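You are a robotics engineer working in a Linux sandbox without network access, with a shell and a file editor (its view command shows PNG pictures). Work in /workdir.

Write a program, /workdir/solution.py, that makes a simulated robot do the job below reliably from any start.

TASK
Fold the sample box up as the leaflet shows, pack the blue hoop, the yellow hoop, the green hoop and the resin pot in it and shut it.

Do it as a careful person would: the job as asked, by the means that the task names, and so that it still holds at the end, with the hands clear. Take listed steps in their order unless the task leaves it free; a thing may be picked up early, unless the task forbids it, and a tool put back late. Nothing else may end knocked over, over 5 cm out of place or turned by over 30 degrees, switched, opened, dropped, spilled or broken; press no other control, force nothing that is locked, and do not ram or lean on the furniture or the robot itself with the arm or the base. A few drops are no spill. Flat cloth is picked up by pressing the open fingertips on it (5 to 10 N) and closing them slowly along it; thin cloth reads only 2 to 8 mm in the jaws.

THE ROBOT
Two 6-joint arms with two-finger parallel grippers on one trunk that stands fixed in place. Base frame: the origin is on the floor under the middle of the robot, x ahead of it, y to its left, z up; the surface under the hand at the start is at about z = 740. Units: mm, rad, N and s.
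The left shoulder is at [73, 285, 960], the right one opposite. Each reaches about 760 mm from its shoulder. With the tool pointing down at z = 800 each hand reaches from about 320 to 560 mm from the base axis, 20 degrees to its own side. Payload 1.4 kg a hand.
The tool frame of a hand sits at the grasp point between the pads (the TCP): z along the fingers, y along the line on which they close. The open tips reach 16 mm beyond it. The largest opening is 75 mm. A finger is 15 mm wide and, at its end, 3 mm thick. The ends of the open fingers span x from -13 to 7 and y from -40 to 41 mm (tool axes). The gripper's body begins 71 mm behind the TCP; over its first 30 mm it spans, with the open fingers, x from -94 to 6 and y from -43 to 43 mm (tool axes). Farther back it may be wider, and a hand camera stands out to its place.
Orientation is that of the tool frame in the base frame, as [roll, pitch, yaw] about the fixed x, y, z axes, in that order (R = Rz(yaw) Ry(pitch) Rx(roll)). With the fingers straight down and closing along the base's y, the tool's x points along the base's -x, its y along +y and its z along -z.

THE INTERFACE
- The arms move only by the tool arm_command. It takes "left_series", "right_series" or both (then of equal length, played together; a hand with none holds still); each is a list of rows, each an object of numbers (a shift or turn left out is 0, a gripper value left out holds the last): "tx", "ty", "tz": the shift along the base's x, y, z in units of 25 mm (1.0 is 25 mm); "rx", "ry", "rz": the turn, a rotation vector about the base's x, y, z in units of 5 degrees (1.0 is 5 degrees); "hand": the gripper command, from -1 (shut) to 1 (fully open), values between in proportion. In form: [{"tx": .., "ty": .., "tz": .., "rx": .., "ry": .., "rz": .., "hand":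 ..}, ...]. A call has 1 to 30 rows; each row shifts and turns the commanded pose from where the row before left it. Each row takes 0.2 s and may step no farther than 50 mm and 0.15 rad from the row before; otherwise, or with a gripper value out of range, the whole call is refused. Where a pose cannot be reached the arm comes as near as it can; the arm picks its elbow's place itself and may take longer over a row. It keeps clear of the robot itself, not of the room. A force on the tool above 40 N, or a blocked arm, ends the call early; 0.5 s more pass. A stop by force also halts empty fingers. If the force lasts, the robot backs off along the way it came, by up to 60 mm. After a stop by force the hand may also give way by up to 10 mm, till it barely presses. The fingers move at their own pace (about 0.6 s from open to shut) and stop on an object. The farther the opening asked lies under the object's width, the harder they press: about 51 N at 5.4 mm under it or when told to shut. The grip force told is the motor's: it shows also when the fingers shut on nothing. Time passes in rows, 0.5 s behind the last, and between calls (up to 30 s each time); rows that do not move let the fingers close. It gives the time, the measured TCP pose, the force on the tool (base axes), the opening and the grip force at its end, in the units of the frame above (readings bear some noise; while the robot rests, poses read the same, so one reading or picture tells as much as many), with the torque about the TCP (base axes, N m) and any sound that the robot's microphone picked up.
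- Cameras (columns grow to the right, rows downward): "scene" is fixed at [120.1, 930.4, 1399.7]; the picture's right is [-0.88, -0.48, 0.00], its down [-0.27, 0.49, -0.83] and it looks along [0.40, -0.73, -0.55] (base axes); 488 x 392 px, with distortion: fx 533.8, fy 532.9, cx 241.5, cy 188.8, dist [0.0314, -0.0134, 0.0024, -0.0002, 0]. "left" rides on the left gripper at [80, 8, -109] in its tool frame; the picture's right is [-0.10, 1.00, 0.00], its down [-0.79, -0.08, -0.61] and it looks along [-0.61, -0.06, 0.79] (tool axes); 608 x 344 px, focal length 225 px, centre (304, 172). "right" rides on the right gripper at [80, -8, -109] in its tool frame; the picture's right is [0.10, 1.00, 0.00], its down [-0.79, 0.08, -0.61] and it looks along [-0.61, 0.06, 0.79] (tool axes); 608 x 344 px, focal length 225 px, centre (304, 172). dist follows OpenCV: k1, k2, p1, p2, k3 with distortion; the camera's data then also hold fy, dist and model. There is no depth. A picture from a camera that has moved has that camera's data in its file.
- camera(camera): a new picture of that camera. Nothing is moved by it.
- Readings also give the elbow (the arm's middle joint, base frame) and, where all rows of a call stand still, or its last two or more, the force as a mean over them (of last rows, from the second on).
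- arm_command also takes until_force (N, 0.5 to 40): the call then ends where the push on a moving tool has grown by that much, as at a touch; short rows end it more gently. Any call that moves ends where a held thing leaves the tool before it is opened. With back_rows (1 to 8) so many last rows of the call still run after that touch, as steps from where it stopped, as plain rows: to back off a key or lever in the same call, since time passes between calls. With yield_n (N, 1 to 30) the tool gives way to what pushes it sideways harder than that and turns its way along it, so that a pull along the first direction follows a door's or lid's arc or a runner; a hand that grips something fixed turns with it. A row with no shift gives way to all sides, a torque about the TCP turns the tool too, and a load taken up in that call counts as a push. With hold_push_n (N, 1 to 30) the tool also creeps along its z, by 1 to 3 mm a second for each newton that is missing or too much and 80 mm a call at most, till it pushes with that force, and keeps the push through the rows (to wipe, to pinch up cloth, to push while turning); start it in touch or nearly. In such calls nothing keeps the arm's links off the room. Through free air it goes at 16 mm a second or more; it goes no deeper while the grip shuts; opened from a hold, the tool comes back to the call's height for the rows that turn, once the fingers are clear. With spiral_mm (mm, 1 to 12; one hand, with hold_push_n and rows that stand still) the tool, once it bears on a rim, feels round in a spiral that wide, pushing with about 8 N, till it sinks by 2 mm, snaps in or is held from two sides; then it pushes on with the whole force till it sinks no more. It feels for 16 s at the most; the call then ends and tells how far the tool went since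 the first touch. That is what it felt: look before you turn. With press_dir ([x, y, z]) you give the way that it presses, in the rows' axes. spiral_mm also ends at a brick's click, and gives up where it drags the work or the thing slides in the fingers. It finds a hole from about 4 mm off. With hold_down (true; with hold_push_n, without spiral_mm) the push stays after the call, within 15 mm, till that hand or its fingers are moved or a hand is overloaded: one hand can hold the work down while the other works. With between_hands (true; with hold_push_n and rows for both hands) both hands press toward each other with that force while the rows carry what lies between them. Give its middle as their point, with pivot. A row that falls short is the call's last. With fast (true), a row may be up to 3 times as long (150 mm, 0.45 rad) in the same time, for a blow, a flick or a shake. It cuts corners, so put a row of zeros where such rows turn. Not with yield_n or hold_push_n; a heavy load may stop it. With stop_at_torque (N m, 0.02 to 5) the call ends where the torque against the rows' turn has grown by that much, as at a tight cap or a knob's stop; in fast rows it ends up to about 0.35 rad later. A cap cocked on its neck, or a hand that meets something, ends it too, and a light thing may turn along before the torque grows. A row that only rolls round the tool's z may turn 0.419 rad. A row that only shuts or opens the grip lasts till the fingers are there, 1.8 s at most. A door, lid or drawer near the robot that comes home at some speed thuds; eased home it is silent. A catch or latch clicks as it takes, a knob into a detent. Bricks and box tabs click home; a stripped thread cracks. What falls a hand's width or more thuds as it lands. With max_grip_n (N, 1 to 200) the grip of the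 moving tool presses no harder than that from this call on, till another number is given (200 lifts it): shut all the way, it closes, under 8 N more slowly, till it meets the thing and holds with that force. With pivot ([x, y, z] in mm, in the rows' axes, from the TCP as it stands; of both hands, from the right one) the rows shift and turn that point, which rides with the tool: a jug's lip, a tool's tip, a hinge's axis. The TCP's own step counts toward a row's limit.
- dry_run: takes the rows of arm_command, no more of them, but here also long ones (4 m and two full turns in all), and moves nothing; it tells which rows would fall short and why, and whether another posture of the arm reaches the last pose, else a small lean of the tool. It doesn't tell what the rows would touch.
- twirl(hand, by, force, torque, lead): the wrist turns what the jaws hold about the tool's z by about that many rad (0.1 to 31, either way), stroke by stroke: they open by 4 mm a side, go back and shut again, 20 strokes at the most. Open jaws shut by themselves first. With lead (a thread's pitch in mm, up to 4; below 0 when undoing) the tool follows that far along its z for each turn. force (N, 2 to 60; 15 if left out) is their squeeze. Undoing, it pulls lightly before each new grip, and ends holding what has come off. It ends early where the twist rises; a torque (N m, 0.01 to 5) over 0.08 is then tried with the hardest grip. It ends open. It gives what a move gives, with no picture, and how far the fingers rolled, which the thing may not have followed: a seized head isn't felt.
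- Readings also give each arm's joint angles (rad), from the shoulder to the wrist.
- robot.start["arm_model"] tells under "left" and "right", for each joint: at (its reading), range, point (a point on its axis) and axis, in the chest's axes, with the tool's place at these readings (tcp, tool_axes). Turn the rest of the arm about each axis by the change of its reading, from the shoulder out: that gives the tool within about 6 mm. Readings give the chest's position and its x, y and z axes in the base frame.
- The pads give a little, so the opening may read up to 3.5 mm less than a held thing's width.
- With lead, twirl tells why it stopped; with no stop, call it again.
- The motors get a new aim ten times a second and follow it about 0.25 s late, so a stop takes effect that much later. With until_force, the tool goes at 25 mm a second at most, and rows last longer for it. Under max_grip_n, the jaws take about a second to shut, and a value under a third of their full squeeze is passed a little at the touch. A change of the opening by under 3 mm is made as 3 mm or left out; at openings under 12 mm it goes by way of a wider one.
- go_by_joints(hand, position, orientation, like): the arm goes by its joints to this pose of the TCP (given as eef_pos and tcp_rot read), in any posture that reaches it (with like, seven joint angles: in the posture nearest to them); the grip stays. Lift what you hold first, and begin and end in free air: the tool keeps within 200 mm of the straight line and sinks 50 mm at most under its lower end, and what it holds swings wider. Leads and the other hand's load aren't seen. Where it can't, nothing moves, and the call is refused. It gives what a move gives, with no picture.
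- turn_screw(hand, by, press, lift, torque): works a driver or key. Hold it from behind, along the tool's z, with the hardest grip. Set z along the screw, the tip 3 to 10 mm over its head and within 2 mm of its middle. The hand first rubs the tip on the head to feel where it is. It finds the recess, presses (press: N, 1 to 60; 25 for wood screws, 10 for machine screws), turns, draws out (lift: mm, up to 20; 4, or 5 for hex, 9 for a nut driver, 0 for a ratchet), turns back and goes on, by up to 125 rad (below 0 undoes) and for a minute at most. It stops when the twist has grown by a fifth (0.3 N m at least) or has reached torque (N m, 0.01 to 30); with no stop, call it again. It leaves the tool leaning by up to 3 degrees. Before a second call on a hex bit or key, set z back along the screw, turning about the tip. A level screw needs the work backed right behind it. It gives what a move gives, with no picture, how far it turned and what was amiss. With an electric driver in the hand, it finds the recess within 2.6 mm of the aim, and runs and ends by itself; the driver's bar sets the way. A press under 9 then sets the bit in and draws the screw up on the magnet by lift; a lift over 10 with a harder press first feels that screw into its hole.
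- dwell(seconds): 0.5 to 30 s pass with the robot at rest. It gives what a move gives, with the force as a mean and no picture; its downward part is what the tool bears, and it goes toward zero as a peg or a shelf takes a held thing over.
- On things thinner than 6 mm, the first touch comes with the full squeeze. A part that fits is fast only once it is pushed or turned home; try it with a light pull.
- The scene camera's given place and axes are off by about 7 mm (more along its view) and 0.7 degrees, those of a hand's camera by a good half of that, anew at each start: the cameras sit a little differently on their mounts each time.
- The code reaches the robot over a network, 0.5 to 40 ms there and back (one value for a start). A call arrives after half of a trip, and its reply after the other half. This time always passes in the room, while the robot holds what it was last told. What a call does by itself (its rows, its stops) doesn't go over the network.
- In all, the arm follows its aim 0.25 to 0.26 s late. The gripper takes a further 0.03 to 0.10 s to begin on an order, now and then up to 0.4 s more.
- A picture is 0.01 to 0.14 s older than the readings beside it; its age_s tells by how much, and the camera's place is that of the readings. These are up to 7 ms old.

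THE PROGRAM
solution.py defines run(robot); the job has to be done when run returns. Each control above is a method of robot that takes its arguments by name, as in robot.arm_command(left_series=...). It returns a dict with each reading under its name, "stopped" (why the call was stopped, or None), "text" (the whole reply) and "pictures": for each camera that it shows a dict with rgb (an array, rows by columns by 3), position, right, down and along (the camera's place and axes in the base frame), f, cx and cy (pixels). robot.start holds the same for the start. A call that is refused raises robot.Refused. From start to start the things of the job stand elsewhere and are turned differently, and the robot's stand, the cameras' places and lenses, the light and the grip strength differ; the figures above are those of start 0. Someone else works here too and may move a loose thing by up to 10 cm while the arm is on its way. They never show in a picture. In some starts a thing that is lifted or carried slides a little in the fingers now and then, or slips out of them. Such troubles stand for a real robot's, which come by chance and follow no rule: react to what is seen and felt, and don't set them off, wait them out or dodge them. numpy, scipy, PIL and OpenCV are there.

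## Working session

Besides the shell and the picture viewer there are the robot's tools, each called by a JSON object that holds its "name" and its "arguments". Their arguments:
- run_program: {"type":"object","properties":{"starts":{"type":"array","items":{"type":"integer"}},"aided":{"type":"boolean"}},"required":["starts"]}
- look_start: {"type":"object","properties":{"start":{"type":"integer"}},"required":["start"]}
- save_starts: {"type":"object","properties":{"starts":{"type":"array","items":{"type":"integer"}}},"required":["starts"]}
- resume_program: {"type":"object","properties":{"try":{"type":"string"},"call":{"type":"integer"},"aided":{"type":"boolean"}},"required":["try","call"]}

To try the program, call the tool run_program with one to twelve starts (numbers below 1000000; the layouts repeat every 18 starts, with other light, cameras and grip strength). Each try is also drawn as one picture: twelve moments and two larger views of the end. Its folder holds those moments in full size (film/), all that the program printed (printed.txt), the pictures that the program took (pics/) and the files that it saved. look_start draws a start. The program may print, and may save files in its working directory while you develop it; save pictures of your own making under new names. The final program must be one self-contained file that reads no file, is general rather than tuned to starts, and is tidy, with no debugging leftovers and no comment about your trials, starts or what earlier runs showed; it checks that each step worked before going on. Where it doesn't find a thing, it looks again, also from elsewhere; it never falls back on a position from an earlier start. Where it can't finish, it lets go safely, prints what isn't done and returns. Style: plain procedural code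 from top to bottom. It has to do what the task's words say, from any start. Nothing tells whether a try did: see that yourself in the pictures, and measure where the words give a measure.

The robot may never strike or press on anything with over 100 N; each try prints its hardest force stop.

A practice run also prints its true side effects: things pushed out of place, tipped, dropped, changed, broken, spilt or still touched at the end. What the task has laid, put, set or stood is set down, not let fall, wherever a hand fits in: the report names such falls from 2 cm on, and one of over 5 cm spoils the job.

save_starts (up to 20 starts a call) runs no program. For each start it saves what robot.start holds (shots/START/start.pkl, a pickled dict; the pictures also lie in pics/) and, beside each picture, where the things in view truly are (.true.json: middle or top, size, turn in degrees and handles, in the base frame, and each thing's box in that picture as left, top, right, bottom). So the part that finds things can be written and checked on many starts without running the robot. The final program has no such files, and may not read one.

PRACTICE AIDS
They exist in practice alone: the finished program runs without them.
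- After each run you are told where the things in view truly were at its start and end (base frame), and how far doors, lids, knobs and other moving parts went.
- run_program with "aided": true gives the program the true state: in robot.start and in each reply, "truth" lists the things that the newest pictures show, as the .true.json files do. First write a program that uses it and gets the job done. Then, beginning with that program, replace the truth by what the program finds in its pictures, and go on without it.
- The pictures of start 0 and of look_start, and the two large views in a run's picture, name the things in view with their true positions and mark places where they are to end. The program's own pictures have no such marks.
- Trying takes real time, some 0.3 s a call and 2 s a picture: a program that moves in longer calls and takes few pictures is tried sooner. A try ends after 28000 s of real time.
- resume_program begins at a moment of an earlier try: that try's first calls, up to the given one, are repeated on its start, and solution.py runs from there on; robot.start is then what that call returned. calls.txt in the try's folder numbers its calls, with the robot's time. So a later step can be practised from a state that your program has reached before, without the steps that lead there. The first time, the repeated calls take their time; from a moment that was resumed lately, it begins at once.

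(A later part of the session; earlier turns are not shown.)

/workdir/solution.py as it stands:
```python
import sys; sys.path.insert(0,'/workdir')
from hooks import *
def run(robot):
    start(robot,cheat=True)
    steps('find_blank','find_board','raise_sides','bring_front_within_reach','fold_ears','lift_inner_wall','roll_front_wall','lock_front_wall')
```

{"name": "run_program", "arguments": {"starts": [0,3,16], "aided": true}}

```text
start 0: the program ran to its end; ended at 395 s after 214 calls; force stops 0; side effects: sample box right front ear is still touched; picture: runs/067_start0/film.png
truly, at the start (base frame, mm): sample box middle [375.0, 17.0, 741.0], turned -80.0 degrees; blue hoop middle [428.0, -212.0, 758.0], turned 169.0 degrees; sample box inside top [377.0, 17.0, 743.0], turned -80.0 degrees; yellow hoop middle [350.0, -197.0, 758.0], turned 169.0 degrees; green hoop middle [413.0, -295.0, 758.0], turned 169.0 degrees; resin pot middle [334.0, -280.0, 759.0], turned 169.0 degrees; sample box front wall middle [283.0, 1.0, 741.0], turned to -0.0 degrees (shut 90.0, open 0.0); sample box wall top middle [256.0, -3.0, 741.0], turned to -0.0 degrees (shut 90.0, open 0.0); sample box inner wall middle [230.0, -8.0, 741.0], turned to -0.0 degrees (shut 90.0, open 0.0); sample box left front ear middle [263.0, 110.0, 741.0], turned to -0.0 degrees (shut 90.0, open 0.0); sample box right front ear middle [300.0, -108.0, 741.0], turned to -0.0 degrees (shut 90.0, open 0.0); sample board middle [381.0, -246.0, 744.0], turned 169.0 degrees; sample box left side middle [357.0, 126.0, 741.0], turned to 0.0 degrees (shut 90.0, open 0.0); sample box right side middle [394.0, -92.0, 741.0], turned to 0.0 degrees (shut 90.0, open 0.0); sample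 box back wall middle [467.0, 33.0, 741.0], turned to -0.0 degrees (shut 90.0, open 0.0); sample box left back ear middle [448.0, 141.0, 741.0], turned to 0.0 degrees (shut 90.0, open 0.0)
truly, at the end (base frame, mm): sample box middle [220.0, 98.0, 742.0], turned -110.0 degrees; blue hoop middle [428.0, -216.0, 758.0], turned 171.0 degrees; sample box inside top [222.0, 97.0, 743.0], turned -110.0 degrees; yellow hoop middle [349.0, -202.0, 758.0], turned 171.0 degrees; green hoop middle [414.0, -298.0, 758.0], turned 171.0 degrees; resin pot middle [335.0, -285.0, 759.0], turned 171.0 degrees; sample box left back ear middle [322.0, 135.0, 769.0], turned to 51.3 degrees (shut 90.0, open 0.0); sample box back wall middle [308.0, 66.0, 742.0], turned to -0.0 degrees (shut 90.0, open 0.0); sample box left side middle [251.0, 183.0, 765.0], turned to 80.3 degrees (shut 90.0, open 0.0); sample box right back ear middle [275.0, -22.0, 765.0], turned to -9.9 degrees (shut 90.0, open 0.0); sample box right side middle [190.0, 13.0, 765.0], turned to 82.2 degrees (shut 90.0, open 0.0); sample box lid middle [391.0, 36.0, 741.0], turned to 0.0 degrees (shut 90.0, open 0.0); sample box left lid wing middle [427.0, 129.0, 742.0], turned to 0.1 degrees (shut 90.0, open 0.0); sample box right lid wing middle [359.0, -59.0, 742.0], turned to 0.2 degrees (shut 90.0, open 0.0); sample board middle [382.0, -251.0, 744.0], turned 171.0 degrees; sample box left front ear middle [163.0, 217.0, 765.0], turned to -4.1 degrees (shut 90.0, open 0.0)
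truly, parts that move: sample box front wall turns from 90 (shut) to 0 (open) degrees: -0 at the start, -0.2 to 0.8 on the way, -0.2 at the end; sample box wall top turns from 90 (shut) to 0 (open) degrees: -0 at the start, -0 to -0 on the way, -0 at the end; sample box inner wall turns from 90 (shut) to 0 (open) degrees: -0 at the start, -0 to -0 on the way, -0 at the end; sample box left front ear turns from 90 (shut) to 0 (open) degrees: -0 at the start, -17.3 to -0 on the way, -4.1 at the end; sample box right front ear turns from 90 (shut) to 0 (open) degrees: -0 at the start, -24.7 to 0.1 on the way, -10 at the end; sample box left side turns from 90 (shut) to 0 (open) degrees: 0 at the start, 0 to 144.7 on the way, 80.3 at the end; sample box right side turns from 90 (shut) to 0 (open) degrees: 0 at the start, 0 to 145.6 on the way, 82.2 at the end; sample box back wall turns from 90 (shut) to 0 (open) degrees: -0 at the start, -0.8 to 0.4 on the way, -0 at the end
SAVED find_blank call 40 01:14 76s [388.7  17.2   9.8] 
SAVED find_board call 44 01:14 80s [388.7  17.2   9.8] 
46 LOOK r observe:778<fold:909 True 195 1.00 [391.9  15.5   9.4] err [ 3.2 -1.7 -0.4] ls=-1/0
! 55 99s compass_pass:886<fold:912 stopped in row 5 (right hand): the held thing left the tool; the commanded pose is now the
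59 LOOK r observe:778<fold:909 True 192 1.00 [392.2   6.8  10.4] err [ 2.5 -3.4 -0.4] ls=15/17
72 LOOK r observe:778<fold:909 True 185 1.00 [393.9  -2.   11.7] err [ 2.2 -3.2 -0.1] ls=34/35
! 122 208s compass_pass:886<fold:912 stopped in row 5 (right hand): the held thing left the tool; the commanded pose is now the
! 148 252s compass_pass:886<fold:912 stopped in row 6 (right hand): the held thing left the tool; the commanded pose is now the
152 LOOK r observe:778<fold:909 True 175 0.99 [390.2  16.1   6.7] err [ 2.5 -3.1  0.9] lfe=0/-4 rs=80/77 rfe=0/-6 rbe=-6/-6
SAVED raise_sides call 164 01:18 282s [388.8  18.5   6.1] lbe=-4 lfe=-4 ls=79 rbe=-10 rfe=-10 rs=83
SAVED bring_front_within_reach call 173 01:18 299s [416.8  66.6 -18.9] lbe=-4 lfe=-4 ls=80 rbe=-10 rfe=-10 rs=82
214 LOOK l observe:778<fold_ears:1081 True 183 0.99 [231.   97.1 -19.7] err [-3.  -1.7  0.5] lfe=0/-4 lbe=86/51
Traceback (most recent call last):
  File "/workdir/hooks.py", line 68, in steps
    try: getattr(b,n)()
         ~~~~~~~~~~~~^^
  File "/workdir/box.py", line 1085, in fold_ears
    raise RuntimeError(f'the {name} does not stay folded')
RuntimeError: the left back ear does not stay folded

start 3: the program ran to its end; ended at 424 s after 240 calls; force stops 0; side effects: sample box on the floor; picture: runs/067_start3/film.png
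truly, at the start (base frame, mm): sample box middle [456.0, 174.0, 741.0], turned -77.0 degrees; blue hoop middle [422.0, -115.0, 758.0], turned -64.0 degrees; sample box inside top [458.0, 174.0, 743.0], turned -77.0 degrees; yellow hoop middle [457.0, -187.0, 758.0], turned -64.0 degrees; green hoop middle [498.0, -78.0, 758.0], turned -64.0 degrees; resin pot middle [533.0, -150.0, 759.0], turned -64.0 degrees; sample box inner wall middle [312.0, 141.0, 741.0], turned to -0.0 degrees (shut 90.0, open 0.0); sample box wall top middle [339.0, 147.0, 741.0], turned to -0.0 degrees (shut 90.0, open 0.0); sample board middle [477.0, -133.0, 744.0], turned -64.0 degrees; sample box front wall middle [365.0, 153.0, 741.0], turned to -0.0 degrees (shut 90.0, open 0.0); sample box left front ear middle [339.0, 260.0, 741.0], turned to -0.0 degrees (shut 90.0, open 0.0); sample box right front ear middle [388.0, 45.0, 741.0], turned to -0.0 degrees (shut 90.0, open 0.0); sample box left side middle [432.0, 282.0, 741.0], turned to 0.0 degrees (shut 90.0, open 0.0); sample box right side middle [481.0, 66.0, 741.0], turned to 0.0 degrees (shut 90.0, open 0.0); sample box back wall middle [547.0, 195.0, 741.0], turned to -0.0 degrees (shut 90.0, open 0.0); sample box left back ear middle [522.0, 302.0, 741.0], turned to 0.0 degrees (shut 90.0, open 0.0)
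truly, at the end (base frame, mm): sample box middle [348.0, 8.0, 2.0], turned 172.0 degrees; blue hoop middle [422.0, -115.0, 758.0], turned -64.0 degrees; sample box inside top [348.0, 6.0, 3.0], turned 172.0 degrees; yellow hoop middle [457.0, -187.0, 758.0], turned -64.0 degrees; green hoop middle [498.0, -78.0, 758.0], turned -64.0 degrees; resin pot middle [533.0, -150.0, 759.0], turned -64.0 degrees; sample board middle [477.0, -133.0, 744.0], turned -64.0 degrees
truly, parts that move: sample box inner wall turns from 90 (shut) to 0 (open) degrees: -0 at the start, -0 to -0 on the way, -0 at the end; sample box wall top turns from 90 (shut) to 0 (open) degrees: -0 at the start, -0 to -0 on the way, -0 at the end; sample box front wall turns from 90 (shut) to 0 (open) degrees: -0 at the start, -0.1 to 0.3 on the way, -0.1 at the end; sample box left front ear turns from 90 (shut) to 0 (open) degrees: -0 at the start, -22.8 to -0 on the way, -8.6 at the end; sample box right front ear turns from 90 (shut) to 0 (open) degrees: -0 at the start, -20.9 to -0 on the way, -7.7 at the end; sample box left side turns from 90 (shut) to 0 (open) degrees: 0 at the start, 0 to 144.9 on the way, 83 at the end; sample box right side turns from 90 (shut) to 0 (open) degrees: 0 at the start, 0 to 144.1 on the way, 81.3 at the end; sample box back wall turns from 90 (shut) to 0 (open) degrees: -0 at the start, -3.4 to 0.5 on the way, -1.9 at the end
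! 10 17s travel:294<find_blank:711 left hand out of reach, approached as far as the arm can: row 2 (row 2: joint 4 at its end (1 is at the shoulder); short by 8.0 mm and 0.052 rad) 
SAVED find_blank call 41 01:14 75s [470.3 174.8  12.9] 
SAVED find_board call 45 01:14 81s [470.3 174.8  12.9] 
100 LOOK l observe:778<fold:909 True 183 0.99 [469.1 172.9  13.5] err [-0.2  4.1 -0.4] ls=82/79 lfe=0/-4 lbe=-4/-4
112 LOOK l observe:778<fold:909 True 185 1.00 [467.6 169.7  14. ] err [-1.7  1.9  0. ] ls=83/82 lfe=0/-9 lbe=-9/-9
! 175 285s compass_pass:886<fold:912 stopped in row 6 (left hand): the held thing left the tool; the commanded pose is now the 
191 LOOK l observe:778<fold:909 True 168 0.99 [459.7 209.4   9.9] err [-0.6 -1.4 -0. ] rs=83/82 rfe=0/-8 rbe=-9/-8
SAVED raise_sides call 191 01:19 318s [459.7 209.4   9.9] lbe=-9 lfe=-9 ls=81 rbe=-8 rfe=-8 rs=82
SAVED bring_front_within_reach call 199 01:19 331s [417.3 171.1 -20.2] lbe=-9 lfe=-9 ls=83 rbe=-8 rfe=-8 rs=82
216 LOOK l observe:778<fold_ears:1081 True 268 0.97 [363.9 177.  -21.5] err [-0.4  2.  -0.4] lbe=83/36
224 LOOK l observe:778<fold_ears:1081 True 251 0.94 [320.4 156.4 -14.7] err [-0.8  1.4  0.3] lbe=86/36
232 LOOK l observe:778<fold_ears:1081 True 201 0.96 [280.5 127.2  -7.2] err [-1.8 -1.9  0.9] lbe=86/36
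! 237 421s sweep_ear:1069<fold_ears:1079 heard: thud 
240 LOOK l observe:778<fold_ears:1081 False 0 0.00 [280.5 127.2  -7.2] err [ -81.6  118.2 -269.1] lbe=86/36
Traceback (most recent call last):
  File "/workdir/hooks.py", line 68, in steps
    try: getattr(b,n)()
         ~~~~~~~~~~~~^^
  File "/workdir/box.py", line 1085, in fold_ears
    raise RuntimeError(f'the {name} does not stay folded')
RuntimeError: the left back ear does not stay folded

start 16: the program ran to its end; ended at 431 s after 240 calls; force stops 0; side effects: none; picture: runs/067_start16/film.png
truly, at the start (base frame, mm): sample box middle [495.0, 138.0, 741.0], turned -81.0 degrees; blue hoop middle [473.0, -126.0, 758.0], turned -116.0 degrees; sample box inside top [497.0, 138.0, 743.0], turned -81.0 degrees; yellow hoop middle [438.0, -198.0, 758.0], turned -116.0 degrees; green hoop middle [548.0, -163.0, 758.0], turned -116.0 degrees; resin pot middle [513.0, -235.0, 759.0], turned -116.0 degrees; sample box inner wall middle [349.0, 114.0, 741.0], turned to 0.0 degrees (shut 90.0, open 0.0); sample box wall top middle [376.0, 118.0, 741.0], turned to -0.0 degrees (shut 90.0, open 0.0); sample box front wall middle [403.0, 123.0, 741.0], turned to -0.0 degrees (shut 90.0, open 0.0); sample box right front ear middle [419.0, 13.0, 741.0], turned to -0.0 degrees (shut 90.0, open 0.0); sample box left front ear middle [384.0, 232.0, 741.0], turned to -0.0 degrees (shut 90.0, open 0.0); sample box right side middle [513.0, 28.0, 741.0], turned to 0.0 degrees (shut 90.0, open 0.0); sample box left side middle [478.0, 247.0, 741.0], turned to 0.0 degrees (shut 90.0, open 0.0); sample box back wall middle [587.0, 152.0, 741.0], turned to -0.0 degrees (shut 90.0, open 0.0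); sample box right back ear middle [604.0, 43.0, 741.0], turned to 0.0 degrees (shut 90.0, open 0.0); sample box left back ear middle [569.0, 261.0, 741.0], turned to 0.0 degrees (shut 90.0, open 0.0)
truly, at the end (base frame, mm): sample box middle [274.0, -18.0, 741.0], turned -70.0 degrees; blue hoop middle [473.0, -127.0, 758.0], turned -116.0 degrees; sample box inside top [276.0, -17.0, 742.0], turned -70.0 degrees; yellow hoop middle [438.0, -199.0, 758.0], turned -116.0 degrees; green hoop middle [548.0, -164.0, 758.0], turned -116.0 degrees; resin pot middle [513.0, -236.0, 759.0], turned -116.0 degrees; sample box left back ear middle [331.0, 81.0, 768.0], turned to 37.8 degrees (shut 90.0, open 0.0); sample box back wall middle [362.0, 14.0, 742.0], turned to -1.0 degrees (shut 90.0, open 0.0); sample box left side middle [244.0, 67.0, 764.0], turned to 81.3 degrees (shut 90.0, open 0.0); sample box right back ear middle [392.0, -74.0, 767.0], turned to -5.3 degrees (shut 90.0, open 0.0); sample box lid middle [445.0, 43.0, 742.0], turned to -0.3 degrees (shut 90.0, open 0.0); sample box left lid wing middle [414.0, 138.0, 742.0], turned to 0.1 degrees (shut 90.0, open 0.0); sample box right side middle [304.0, -103.0, 765.0], turned to 81.3 degrees (shut 90.0, open 0.0); sample box right lid wing middle [481.0, -50.0, 743.0], turned to 0.0 degrees (shut 90.0, open 0.0); sample box left front ear middle [154.0, 37.0, 762.0], turned to -2.6 degrees (shut 90.0, open 0.0); sample box lid flap middle [524.0, 71.0, 742.0], turned to 0.0 degrees (shut 90.0, open 0.0)
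truly, parts that move: sample box inner wall turns from 90 (shut) to 0 (open) degrees: 0 at the start, 0 to 0 on the way, 0 at the end; sample box wall top turns from 90 (shut) to 0 (open) degrees: -0 at the start, -0 to -0 on the way, -0 at the end; sample box front wall turns from 90 (shut) to 0 (open) degrees: -0 at the start, -0.1 to 1.6 on the way, 1.6 at the end; sample box right front ear turns from 90 (shut) to 0 (open) degrees: -0 at the start, -17.4 to -0 on the way, -5.3 at the end; sample box left front ear turns from 90 (shut) to 0 (open) degrees: -0 at the start, -16.9 to -0 on the way, -2.6 at the end; sample box right side turns from 90 (shut) to 0 (open) degrees: 0 at the start, 0 to 143 on the way, 81.3 at the end; sample box left side turns from 90 (shut) to 0 (open) degrees: 0 at the start, 0 to 142.4 on the way, 81.3 at the end; sample box back wall turns from 90 (shut) to 0 (open) degrees: -0 at the start, -1.2 to 0.4 on the way, -1 at the end
SAVED find_blank call 41 01:14 74s [491.5 136.3   8.9] 
SAVED find_board call 45 01:14 79s [491.5 136.3   8.9] 
! 70 119s compass_pass:886<fold:912 stopped in row 5 (left hand): the held thing left the tool; the commanded pose is now the 
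! 96 162s compass_pass:886<fold:912 stopped in row 6 (left hand): the held thing left the tool; the commanded pose is now the 
100 LOOK l observe:778<fold:909 True 189 0.98 [493.5 108.2  10.1] err [ 0.   3.9 -0.9] ls=80/76 lfe=0/-2 lbe=-3/-2
127 LOOK l observe:778<fold:909 True 183 1.00 [490.8 114.1  10.5] err [-0.7  3.8 -0.5] rs=12/11
SAVED raise_sides call 191 01:19 321s [482.7 162.4   6.1] lbe=-2 lfe=-3 ls=80 rbe=-5 rfe=-5 rs=82
199 LOOK l observe:778<carry:979 True 271 1.00 [428.9  70.1 -20.5] err [ 3.4 -2.2 -0.5]
SAVED bring_front_within_reach call 199 01:19 336s [428.9  70.1 -20.5] lbe=-2 lfe=-3 ls=81 rbe=-5 rfe=-5 rs=82
216 LOOK l observe:778<fold_ears:1081 True 204 0.92 [370.4  78.1 -19.8] err [-0.1 -1.3  0.3] lbe=86/38
240 LOOK l observe:778<fold_ears:1081 True 148 0.93 [266.  -21.3  19.7] err [-4.3 -1.8 -0.3] lbe=86/38
Traceback (most recent call last):
  File "/workdir/hooks.py", line 68, in steps
    try: getattr(b,n)()
         ~~~~~~~~~~~~^^
  File "/workdir/box.py", line 1085, in fold_ears
    raise RuntimeError(f'the {name} does not stay folded')
RuntimeError: the left back ear does not stay folded
```

```bash
cd /workdir; ls; wc -l src/*.py prim2.py hooks.py
```

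```text
__pycache__
box.py
build.sh
cal0.pkl
cal14.pkl
dev.py
feas.py
fits.pkl
half.txt
hooks.py
kin.py
lib.py
offline.py
old
pics
prim.py
prim2.py
runs
sheet.py
shots
show.py
solution.py
src
start0
t1.py
t10.py
t2.py
t3.py
t4.py
t5.py
t6.py
t7.py
t8.py
t9.py
v
vis.py
   409 src/p1.py
   397 src/p2.py
   118 src/p3.py
   161 src/p4.py
   101 src/p5.py
     9 src/p9.py
   578 prim2.py
    73 hooks.py
  1846 total
```

```bash
cd /workdir; cat src/p1*.py
```

```text
"""Folds a mailer box from its flat blank, packs three hoops and a pot in it and shuts it.

Lengths are in mm, forces in N, joint angles in rad and all other angles in degrees. The hands' ways are
given in the box's frame: its origin lies on the table under the middle of the box's floor, u points from
the front wall to the lid, v to the left and z up. A waypoint is (fingertip, tool axes[, push[, opening]]).
"""
import itertools
import re

import cv2
import numpy as np
from scipy.ndimage import map_coordinates
from scipy.optimize import least_squares
from scipy.spatial.distance import cdist
from scipy.spatial.transform import Rotation

DEG = np.pi / 180
U, V, UP = np.eye(3)
ZERO = np.zeros(3)
DOWN = np.diag([-1., 1, -1])
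TABLE = 740
HANDS = ('left', 'right')
OTHER = {'left': 'right', 'right': 'left'}
SIDE = {'left': 1, 'right': -1}

state = {}


# ---------------------------------------------------------------- geometry

def vec(*values):
    return np.array(values, float)


def unit(vector):
    return vector / np.linalg.norm(vector, axis=-1, keepdims=True)


def sin(angle):
    return np.sin(angle * DEG)


def cos(angle):
    return np.cos(angle * DEG)


def lean(component):
    """The angle between a unit vector and the plane from which it has this component."""
    return abs(np.arcsin(np.clip(component, -1, 1))) / DEG


def spin(vector):
    """The rotation matrix of a rotation vector in degrees."""
    return Rotation.from_rotvec(vector * DEG).as_matrix()


def spin_of(matrix):
    return Rotation.from_matrix(matrix).as_rotvec() / DEG


def ray(out, angle):
    """The level direction out, raised by the angle."""
    return out * cos(angle) + UP * sin(angle)


def axes_of(closing, along=-UP):
    """Tool axes with the fingers along one direction and closing along another."""
    return np.array([np.cross(closing, along), closing, along]).T


# ---------------------------------------------------------------- the arms

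LOW = vec(-2.583, -1.536, .035, -1.536, .035, -2.059)
HIGH = vec(3.019, 2.059, 3.054, 1.536, 3.107, 2.059)
LINKS = vec(20, 264, np.hypot(245, 60), 74)
BEND = np.arctan2(60, 245)
CUFF_TO_TCP = vec(44, 0, 166.4)
TIP = vec(2.5, 0, 16)
JOINT_LAG = vec(.03, .25, .17, .72, .75, .65) * DEG
JOINT_STIFFNESS = vec(250, 250, 220, 18, 14, 9) * 1000
CAMERA_PLACE = {hand: vec(80, 7.8 * SIDE[hand], -109.2) for hand in HANDS}
CAMERA_AXES = {hand: spin(spin_of(vec((-.097 * s, -.787, -.609), (.995, -.077 * s, -.06 * s), (0, -.612, .791))))
               for hand, s in SIDE.items()}


def arm_points(hand, q):
    """Shoulder, elbow, wrist and cuff for joint angles of shape (..., 6)."""
    pitch = np.cumsum(q[..., :4] * vec(0, 1, 1, 1), -1) + vec(np.pi / 2, 0, -BEND, 0)
    out, up = np.cumsum(LINKS * np.sin(pitch), -1), np.cumsum(LINKS * np.cos(pitch), -1)
    yaw = -SIDE[hand] * q[..., :1]
    return np.stack([60 + out * np.cos(yaw), 300 * SIDE[hand] + out * np.sin(yaw), 960 + up], -1)


def forward(hand, q):
    """The TCP's pose for these joint angles."""
    s = -SIDE[hand]
    cuff = Rotation.from_euler('ZYX', np.stack([s * q[..., 0], q[..., 1:4].sum(-1), s * (q[..., 4] - np.pi / 2)], -1))
    axes = (cuff * Rotation.from_rotvec(s * q[..., 5:] * UP)).as_matrix()
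    return arm_points(hand, q)[..., 3, :] + axes @ CUFF_TO_TCP, axes


def inverse(hand, tcp, axes):
    """The joint angles for poses of the TCP."""
    s = -SIDE[hand]
    cuff = tcp - axes @ CUFF_TO_TCP - vec(60, -300 * s, 960)
    yaw = np.arctan2(cuff[..., 1], cuff[..., 0])
    ahead = np.cos(yaw)[..., None] * axes[..., 0, :] + np.sin(yaw)[..., None] * axes[..., 1, :]
    aside = np.cos(yaw)[..., None] * axes[..., 1, :] - np.sin(yaw)[..., None] * axes[..., 0, :]
    pitch = np.arctan2(ahead[..., 2], axes[..., 2, 2]) % (2 * np.pi)
    swing = -np.arcsin(np.clip(aside[..., 2], -1, 1))
    along = np.sin(pitch) * ahead[..., 0] + np.cos(pitch) * axes[..., 2, 0]
    roll = np.arctan2(np.cos(swing) * aside[..., 0] + np.sin(swing) * along,
                      np.cos(pitch) * ahead[..., 0] - np.sin(pitch) * axes[..., 2, 0])
    out = np.hypot(cuff[..., 0], cuff[..., 1]) - LINKS[0] - LINKS[3] * np.sin(pitch)
    up = cuff[..., 2] - LINKS[3] * np.cos(pitch)
    upper, fore = LINKS[1:3]
    elbow = np.arccos(np.clip((out ** 2 + up ** 2 - upper ** 2 - fore ** 2) / (2 * upper * fore), -1, 1))
    shoulder = np.arctan2(out, up) - np.arctan2(fore * np.sin(elbow), upper + fore * np.cos(elbow))
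    return np.stack([s * yaw, shoulder, elbow + BEND, pitch - shoulder - elbow - BEND, np.pi / 2 + s * swing,
                     s * roll], -1)


def sag(q):
    """How far gravity bends the joints beyond their readings."""
    fore, pitch = q[1] + q[2] - BEND, q[1:4].sum()
    return DEG * vec(0, 0, -.7 * np.sin(fore), .75 * np.sin(pitch) * np.sin(q[4]), .3 * np.cos(pitch) * np.cos(q[4]), 0)


def true_tool(hand, q, errors):
    """Where the TCP truly is. The errors are those of the joints (6), the base (3) and the camera's mount (6)."""
    tcp, axes = forward(hand, q + errors[:6] * DEG + sag(q))
    return tcp + errors[6:9], axes


def true_camera(hand, q, errors):
    tcp, axes = true_tool(hand, q, errors)
    return tcp + axes @ (CAMERA_PLACE[hand] + errors[12:]), axes @ spin(errors[9:12]) @ CAMERA_AXES[hand]


def joints_for(hand, tip, axes):
    """The joint readings at which the fingertip truly has this pose in the base frame."""
    errors = state['errors'][hand]
    q = inverse(hand, tip - axes @ TIP - errors[6:9], axes) - errors[:6] * DEG
    return q - sag(q - sag(q))


def joint_torques(hand, q, push):
    """The joint torques with which the fingertip exerts this force and torque."""
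    tcp, axes = forward(hand, q + np.vstack([np.zeros(6), np.eye(6) * 1e-5]))
    tip = tcp + axes @ TIP
    return np.c_[tip[1:] - tip[0], spin_of(axes[1:] @ axes[0].T) * DEG] @ push / 1e-5


# ---------------------------------------------------------------- moving

def to_base(point, axes):
    origin, frame = state['box']
    return origin + frame @ point, frame @ axes


def to_box(point, axes):
    origin, frame = state['box']
    return (point - origin) @ frame, frame.T @ axes


def reading(hand):
    reply = state['reply']
    return vec(*reply[hand + '_eef_pos']), Rotation.from_euler('xyz', reply[hand + '_tcp_rot']).as_matrix()


def opening_of(hand):
    return state['reply'][hand + '_opening']


def measured(hand):
    """The fingertip's true pose in the base frame."""
    tcp, axes = true_tool(hand, inverse(hand, *reading(hand)), state['errors'][hand])
    return tcp + axes @ TIP, axes


def where(hand):
    return to_box(*measured(hand))


def aim_of(hand):
    return to_box(*state[hand]['aim'])


def restart(hand):
    """Takes the measured pose as the commanded one, as the robot does after a stop."""
    state[hand] = {'command': reading(hand), 'aim': measured(hand), 'push': np.zeros(6), 'lag': np.zeros(6)}


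def command(**arguments):
    reply = state['reply'] = state['robot'].arm_command(**arguments)
    state['clicks'] += sum(line.count('click') for line in reply['text'].split('\n') if 'heard' in line)
    return reply


def gripper_value(opening):
    return float(np.clip(opening / 37.5 - 1, -1, 1))


def grip(hand, opening, force=200):
    """Opens or shuts the fingers and gives the opening they come to."""
    command(**{hand + '_series': [{'hand': gripper_value(opening)}]}, max_grip_n=force)
    return opening_of(hand)


def subdivide(hand, way, step, turn):
    """Cuts a way into small steps in the base frame."""
    (tip, axes), push, opening = state[hand]['aim'], state[hand]['push'], opening_of(hand)
    steps = []
    for point in way:
        new_tip, new_axes = to_base(*point[:2])
        new_push = np.r_[point[2] if len(point) > 2 else ZERO, ZERO][:6]
        new_push = (new_push.reshape(2, 3) @ state['box'][1].T).ravel()
        new_opening = point[3] if len(point) > 3 else opening
        twist = spin_of(new_axes @ axes.T)
        count = 1 + int(max(np.linalg.norm(new_tip - tip) / step, np.linalg.norm(twist) / turn,
                            np.linalg.norm((new_push - push)[:3]) / 4))
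        for k in np.arange(1, count + 1) / count:
            steps.append((tip + (new_tip - tip) * k, spin(twist * k) @ axes, push + (new_push - push) * k,
                          opening + (new_opening - opening) * k if len(point) > 3 else None))
        tip, axes, push, opening = new_tip, new_axes, new_push, new_opening
    return steps


def row_for(hand, tip, axes, push, opening):
    """The next row. It leads the soft joints by their friction and by what the push bends them."""
    arm = state[hand]
    q = joints_for(hand, tip, axes)
    arm['lag'] = np.clip(arm['lag'] + (q - joints_for(hand, *arm['aim'])) / (.25 * DEG), -1, 1)
    q = q + JOINT_LAG * arm['lag'] + joint_torques(hand, q, push) / JOINT_STIFFNESS
    tcp, turned = forward(hand, np.clip(q, LOW + vec(0, 0, BEND, 0, 0, 0) + .005, HIGH - .005))
    shift, twist = tcp - arm['command'][0], spin_of(turned @ arm['command'][1].T)
    scale = 1 / max(1, np.linalg.norm(shift) / 49, np.linalg.norm(twist) / 8.4)
    arm.update(command=(arm['command'][0] + shift * scale, spin(twist * scale) @ arm['command'][1]),
               aim=(tip, axes), push=push)
    row = dict(zip(('tx', 'ty', 'tz', 'rx', 'ry', 'rz'), map(float, np.r_[shift / 25, twist / 5] * scale)))
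    return row if opening is None else dict(row, hand=gripper_value(opening))


def drive(ways, step=25, turn=5.2, opening=None, settle=False, **options):
    """Moves one hand or both along their ways and tells whether they got to the end.

    An opening is asked for in the first row. With settle the way ends in free air, and what the joints fall
    short there is made up for from then on.
    """
    steps = {hand: subdivide(hand, way, step, turn) for hand, way in ways.items()}
    count, done = max(map(len, steps.values())), 0
    while done < count:
        series = {}
        for hand in ways:
            points = (steps[hand] + steps[hand][-1:] * count)[done:min(count, done + 30)]
            series[hand + '_series'] = rows = [row_for(hand, *point) for point in points]
            if opening is not None and not done:
                rows[0]['hand'] = gripper_value(opening)
        reply = command(**series, **options)
        stop = reply['stopped'] or ''
        short = [hand for hand in ways if hand + ' hand out of reach' in reply['text']]
        for hand in HANDS:
            if hand in ways and "row's line" in stop:
                state[hand]['command'][0][2], state[hand]['aim'][0][2] = reading(hand)[0][2], measured(hand)[0][2]
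            elif stop and (hand in ways or hand + ' hand' in stop) or hand in short:
                restart(hand)
        released = re.search(r'row (\d+).*left the tool', stop)
        if short or stop and not released:
            return False
        done += max(1, int(released[1])) if released else 30
    for hand in ways if settle else ():
        wanted, read, told = forward(hand, joints_for(hand, *state[hand]['aim'])), reading(hand), state[hand]['command']
        state[hand]['command'] = (told[0] + .7 * (read[0] - wanted[0]),
                                  spin(.7 * spin_of(read[1] @ wanted[1].T)) @ told[1])
    return True


def go(hand, way, **options):
    return drive({hand: way}, **options)


def travel(hand, tip, axes, opening=None):
    """Goes by the joints to a pose in free air, with the fingertip never under the lower end of its way."""
    start, goal = state[hand]['aim'], to_base(tip, axes)
    first, last = joints_for(hand, *start), joints_for(hand, *goal)
    count = 1 + int(max(abs(last - first).max() / .11, np.linalg.norm(spin_of(goal[1] @ start[1].T)) / 6.5,
                        np.linalg.norm(goal[0] - start[0]) / 35))
    way = []
    for k in np.arange(1, count) / count:
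        tcp, turned = true_tool(hand, first + (last - first) * k, state['errors'][hand])
        point = np.maximum(tcp + turned @ TIP, vec(-np.inf, -np.inf, min(start[0][2], goal[0][2])))
        way.append(to_box(point, turned))
    options = {} if opening is None else {'opening': opening, 'max_grip_n': 200}
    return go(hand, way + [(tip, axes)], step=45, turn=8, settle=True, **options)


def rise(hand, height):
    tip, axes = aim_of(hand)
    if tip[2] < height - 20:
        go(hand, [(vec(tip[0], tip[1], height), axes)])


def hover(hand, tip, axes, opening=None, height=75):
    """Brings the hand over a pose, above the walls of the box."""
    rise(hand, min(height, 75))
    return travel(hand, vec(tip[0], tip[1], height), axes, opening)


def park(hand):
    """Takes the hand out of the other's way."""
    place = vec(300, 330 * SIDE[hand], 930)
    if np.linalg.norm(state[hand]['aim'][0] - place) > 30:
        rise(hand, 110)
        travel(hand, *to_box(place, DOWN))


def touch(hand, tip, axes):
    """Lowers the fingertip until it meets something and gives how far above this pose that was."""
    go(hand, [(tip + UP * 8, axes)], step=15, settle=True)
    go(hand, [(tip - UP * 6, axes)], step=3, until_force=3)
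    return where(hand)[0][2] - tip[2]


def let_go(hand, height=75):
    """Takes a pressing fingertip off, straight up from where it has got to."""
    tip, axes = where(hand)
    go(hand, [(tip + UP * 5, axes), (vec(tip[0], tip[1], height), axes)], step=15)


# ---------------------------------------------------------------- choosing a way

TIP_CORNERS = vec((-4.5, -2, 0), (-4.5, 2, 0), (4, -2, 0), (4, 2, 0))
STIFF_LINE = unit(CUFF_TO_TCP + TIP)
ATTITUDES = np.array([spin(vec(sin(way), -cos(way), 0) * tilt) @ spin(UP * roll) @ DOWN
                      for tilt in range(0, 61, 5)
                      for way in np.linspace(0, 360, max(1, int(sin(tilt) * 72)), endpoint=False)
                      for roll in range(0, 360, 10)])


def overhang(axes, direction):
    """How far the end of the shut fingers stands out from the fingertip in this direction."""
    return (TIP_CORNERS @ axes.T @ direction).max()


def hand_spheres(opening):
    """Spheres (x, y, z, radius) that fill the fingers, the gripper and its camera, from the fingertip."""
    spheres = []
    for back in (8, 18, 30, 44, 58, 72, 87):
        radius = 1 + .1 * back
        spheres += [(x, s * (opening / 2 + radius), 16 - back, radius) for s in (1, -1)
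                    for x in np.linspace(6.5 - radius, radius - 2 - .95 * back, 2 + back // 22)]
    spheres += [(x, y, -88, 18) for x in (-78, -44, -10) for y in (-36, 0, 36)]
    spheres += [(-44, 0, -120, 36), (-44, 0, -166, 36), (80, 0, -109, 22), (50, 0, -115, 12), (22, 0, -118, 12)]
    return vec(*spheres) - np.r_[TIP, 0]


def postures(hand, tips, axes, opening=None):
    """For poses in the box's frame: how far the joints are from their limits, or the arm's spheres."""
    (origin, frame), errors = state['box'], state['errors'][hand]
    tips, axes = origin + tips @ frame.T, frame @ axes
    q = inverse(hand, tips - axes @ TIP - errors[6:9], axes) - errors[:6] * DEG
    if opening is None:
        return np.minimum(np.minimum(q - LOW, HIGH - q).min(-1), (q[..., 2] - BEND) / 2 - .1)
    shape, joints = hand_spheres(opening), arm_points(hand, q) + errors[6:9]
    share = np.maximum(0, 1 - abs(np.r_[0:1:.2, 1:2:1 / 6, 2, 2.5][:, None] - np.arange(4)))
    centres = np.concatenate([tips[..., None, :] + shape[:, :3] @ axes.swapaxes(-1, -2), share @ joints], -2)
    radii = np.r_[shape[:, 3], [38] * len(share)]
    return np.concatenate([centres, np.broadcast_to(radii[:, None], centres.shape[:-1] + (1,))], -1)


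def room_taken(hand, way, opening=0):
    """The spheres that the arm fills along a way."""
    return postures(hand, vec(*[p[0] for p in way]), vec(*[p[1] for p in way]), opening).reshape(-1, 4)


def cheapest(hand, tips, axes, costs, avoid=None, opening=0, margin=.15, room=15):
    """Of n ways, as tips (n, k, 3) and axes (n, k, 3, 3), the cheapest: its cost and its index.

    Coming near a joint limit, the table, the robot's stand or the spheres to avoid adds to the cost.
    """
    shape = (len(costs), max(tips.shape[-2], axes.shape[-3]), 3)
    tips, axes = np.broadcast_to(tips, shape), np.broadcast_to(axes, shape + (3,))
    spare = postures(hand, tips, axes).min(1)
    costs = costs + 300 * np.maximum(0, margin - spare) + 1000 * (spare < 0)
    best = (np.inf, 0)
    for some in np.array_split(np.argsort(costs)[:3000], 1 + min(len(costs), 3000) // 40):
        if costs[some[0]] > best[0]:
            break
        spheres = postures(hand, tips[some], axes[some], opening).reshape(len(some), -1, 4)
        x, _, z, radius = spheres.transpose(2, 0, 1)
        gaps = np.minimum(z - TABLE, np.hypot(np.maximum(0, x - 156), np.maximum(0, z - 850)))
        gaps = np.where(radius > 9.9, gaps, np.inf)
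        if avoid is not None:
            apart = cdist(spheres[..., :3].reshape(-1, 3), avoid[:, :3]) - avoid[:, 3]
            gaps = np.minimum(gaps, apart.min(1).reshape(gaps.shape))
        gaps = (gaps - radius).min(1)
        total = costs[some] + 2 * np.maximum(0, room - gaps) + 3 * np.maximum(0, 8 - gaps)
        best = min(best, (total.min(), some[total.argmin()]))
    return best


def choose(hands, options, make_way, cost, **limits):
    """Tries the hands with every combination of options; gives the best's cost, hand, options and way."""
    combinations = list(itertools.product(*options))
    ways = [make_way(*combination) for combination in combinations]
    tips, axes = (vec(*[[point[i] for point in way] for way in ways]) for i in (0, 1))
    costs = vec(*[cost(*combination) for combination in combinations])
    (total, index), hand = min((cheapest(hand, tips, axes, costs, **limits), hand) for hand in hands)
    return total, hand, combinations[index], ways[index]
```

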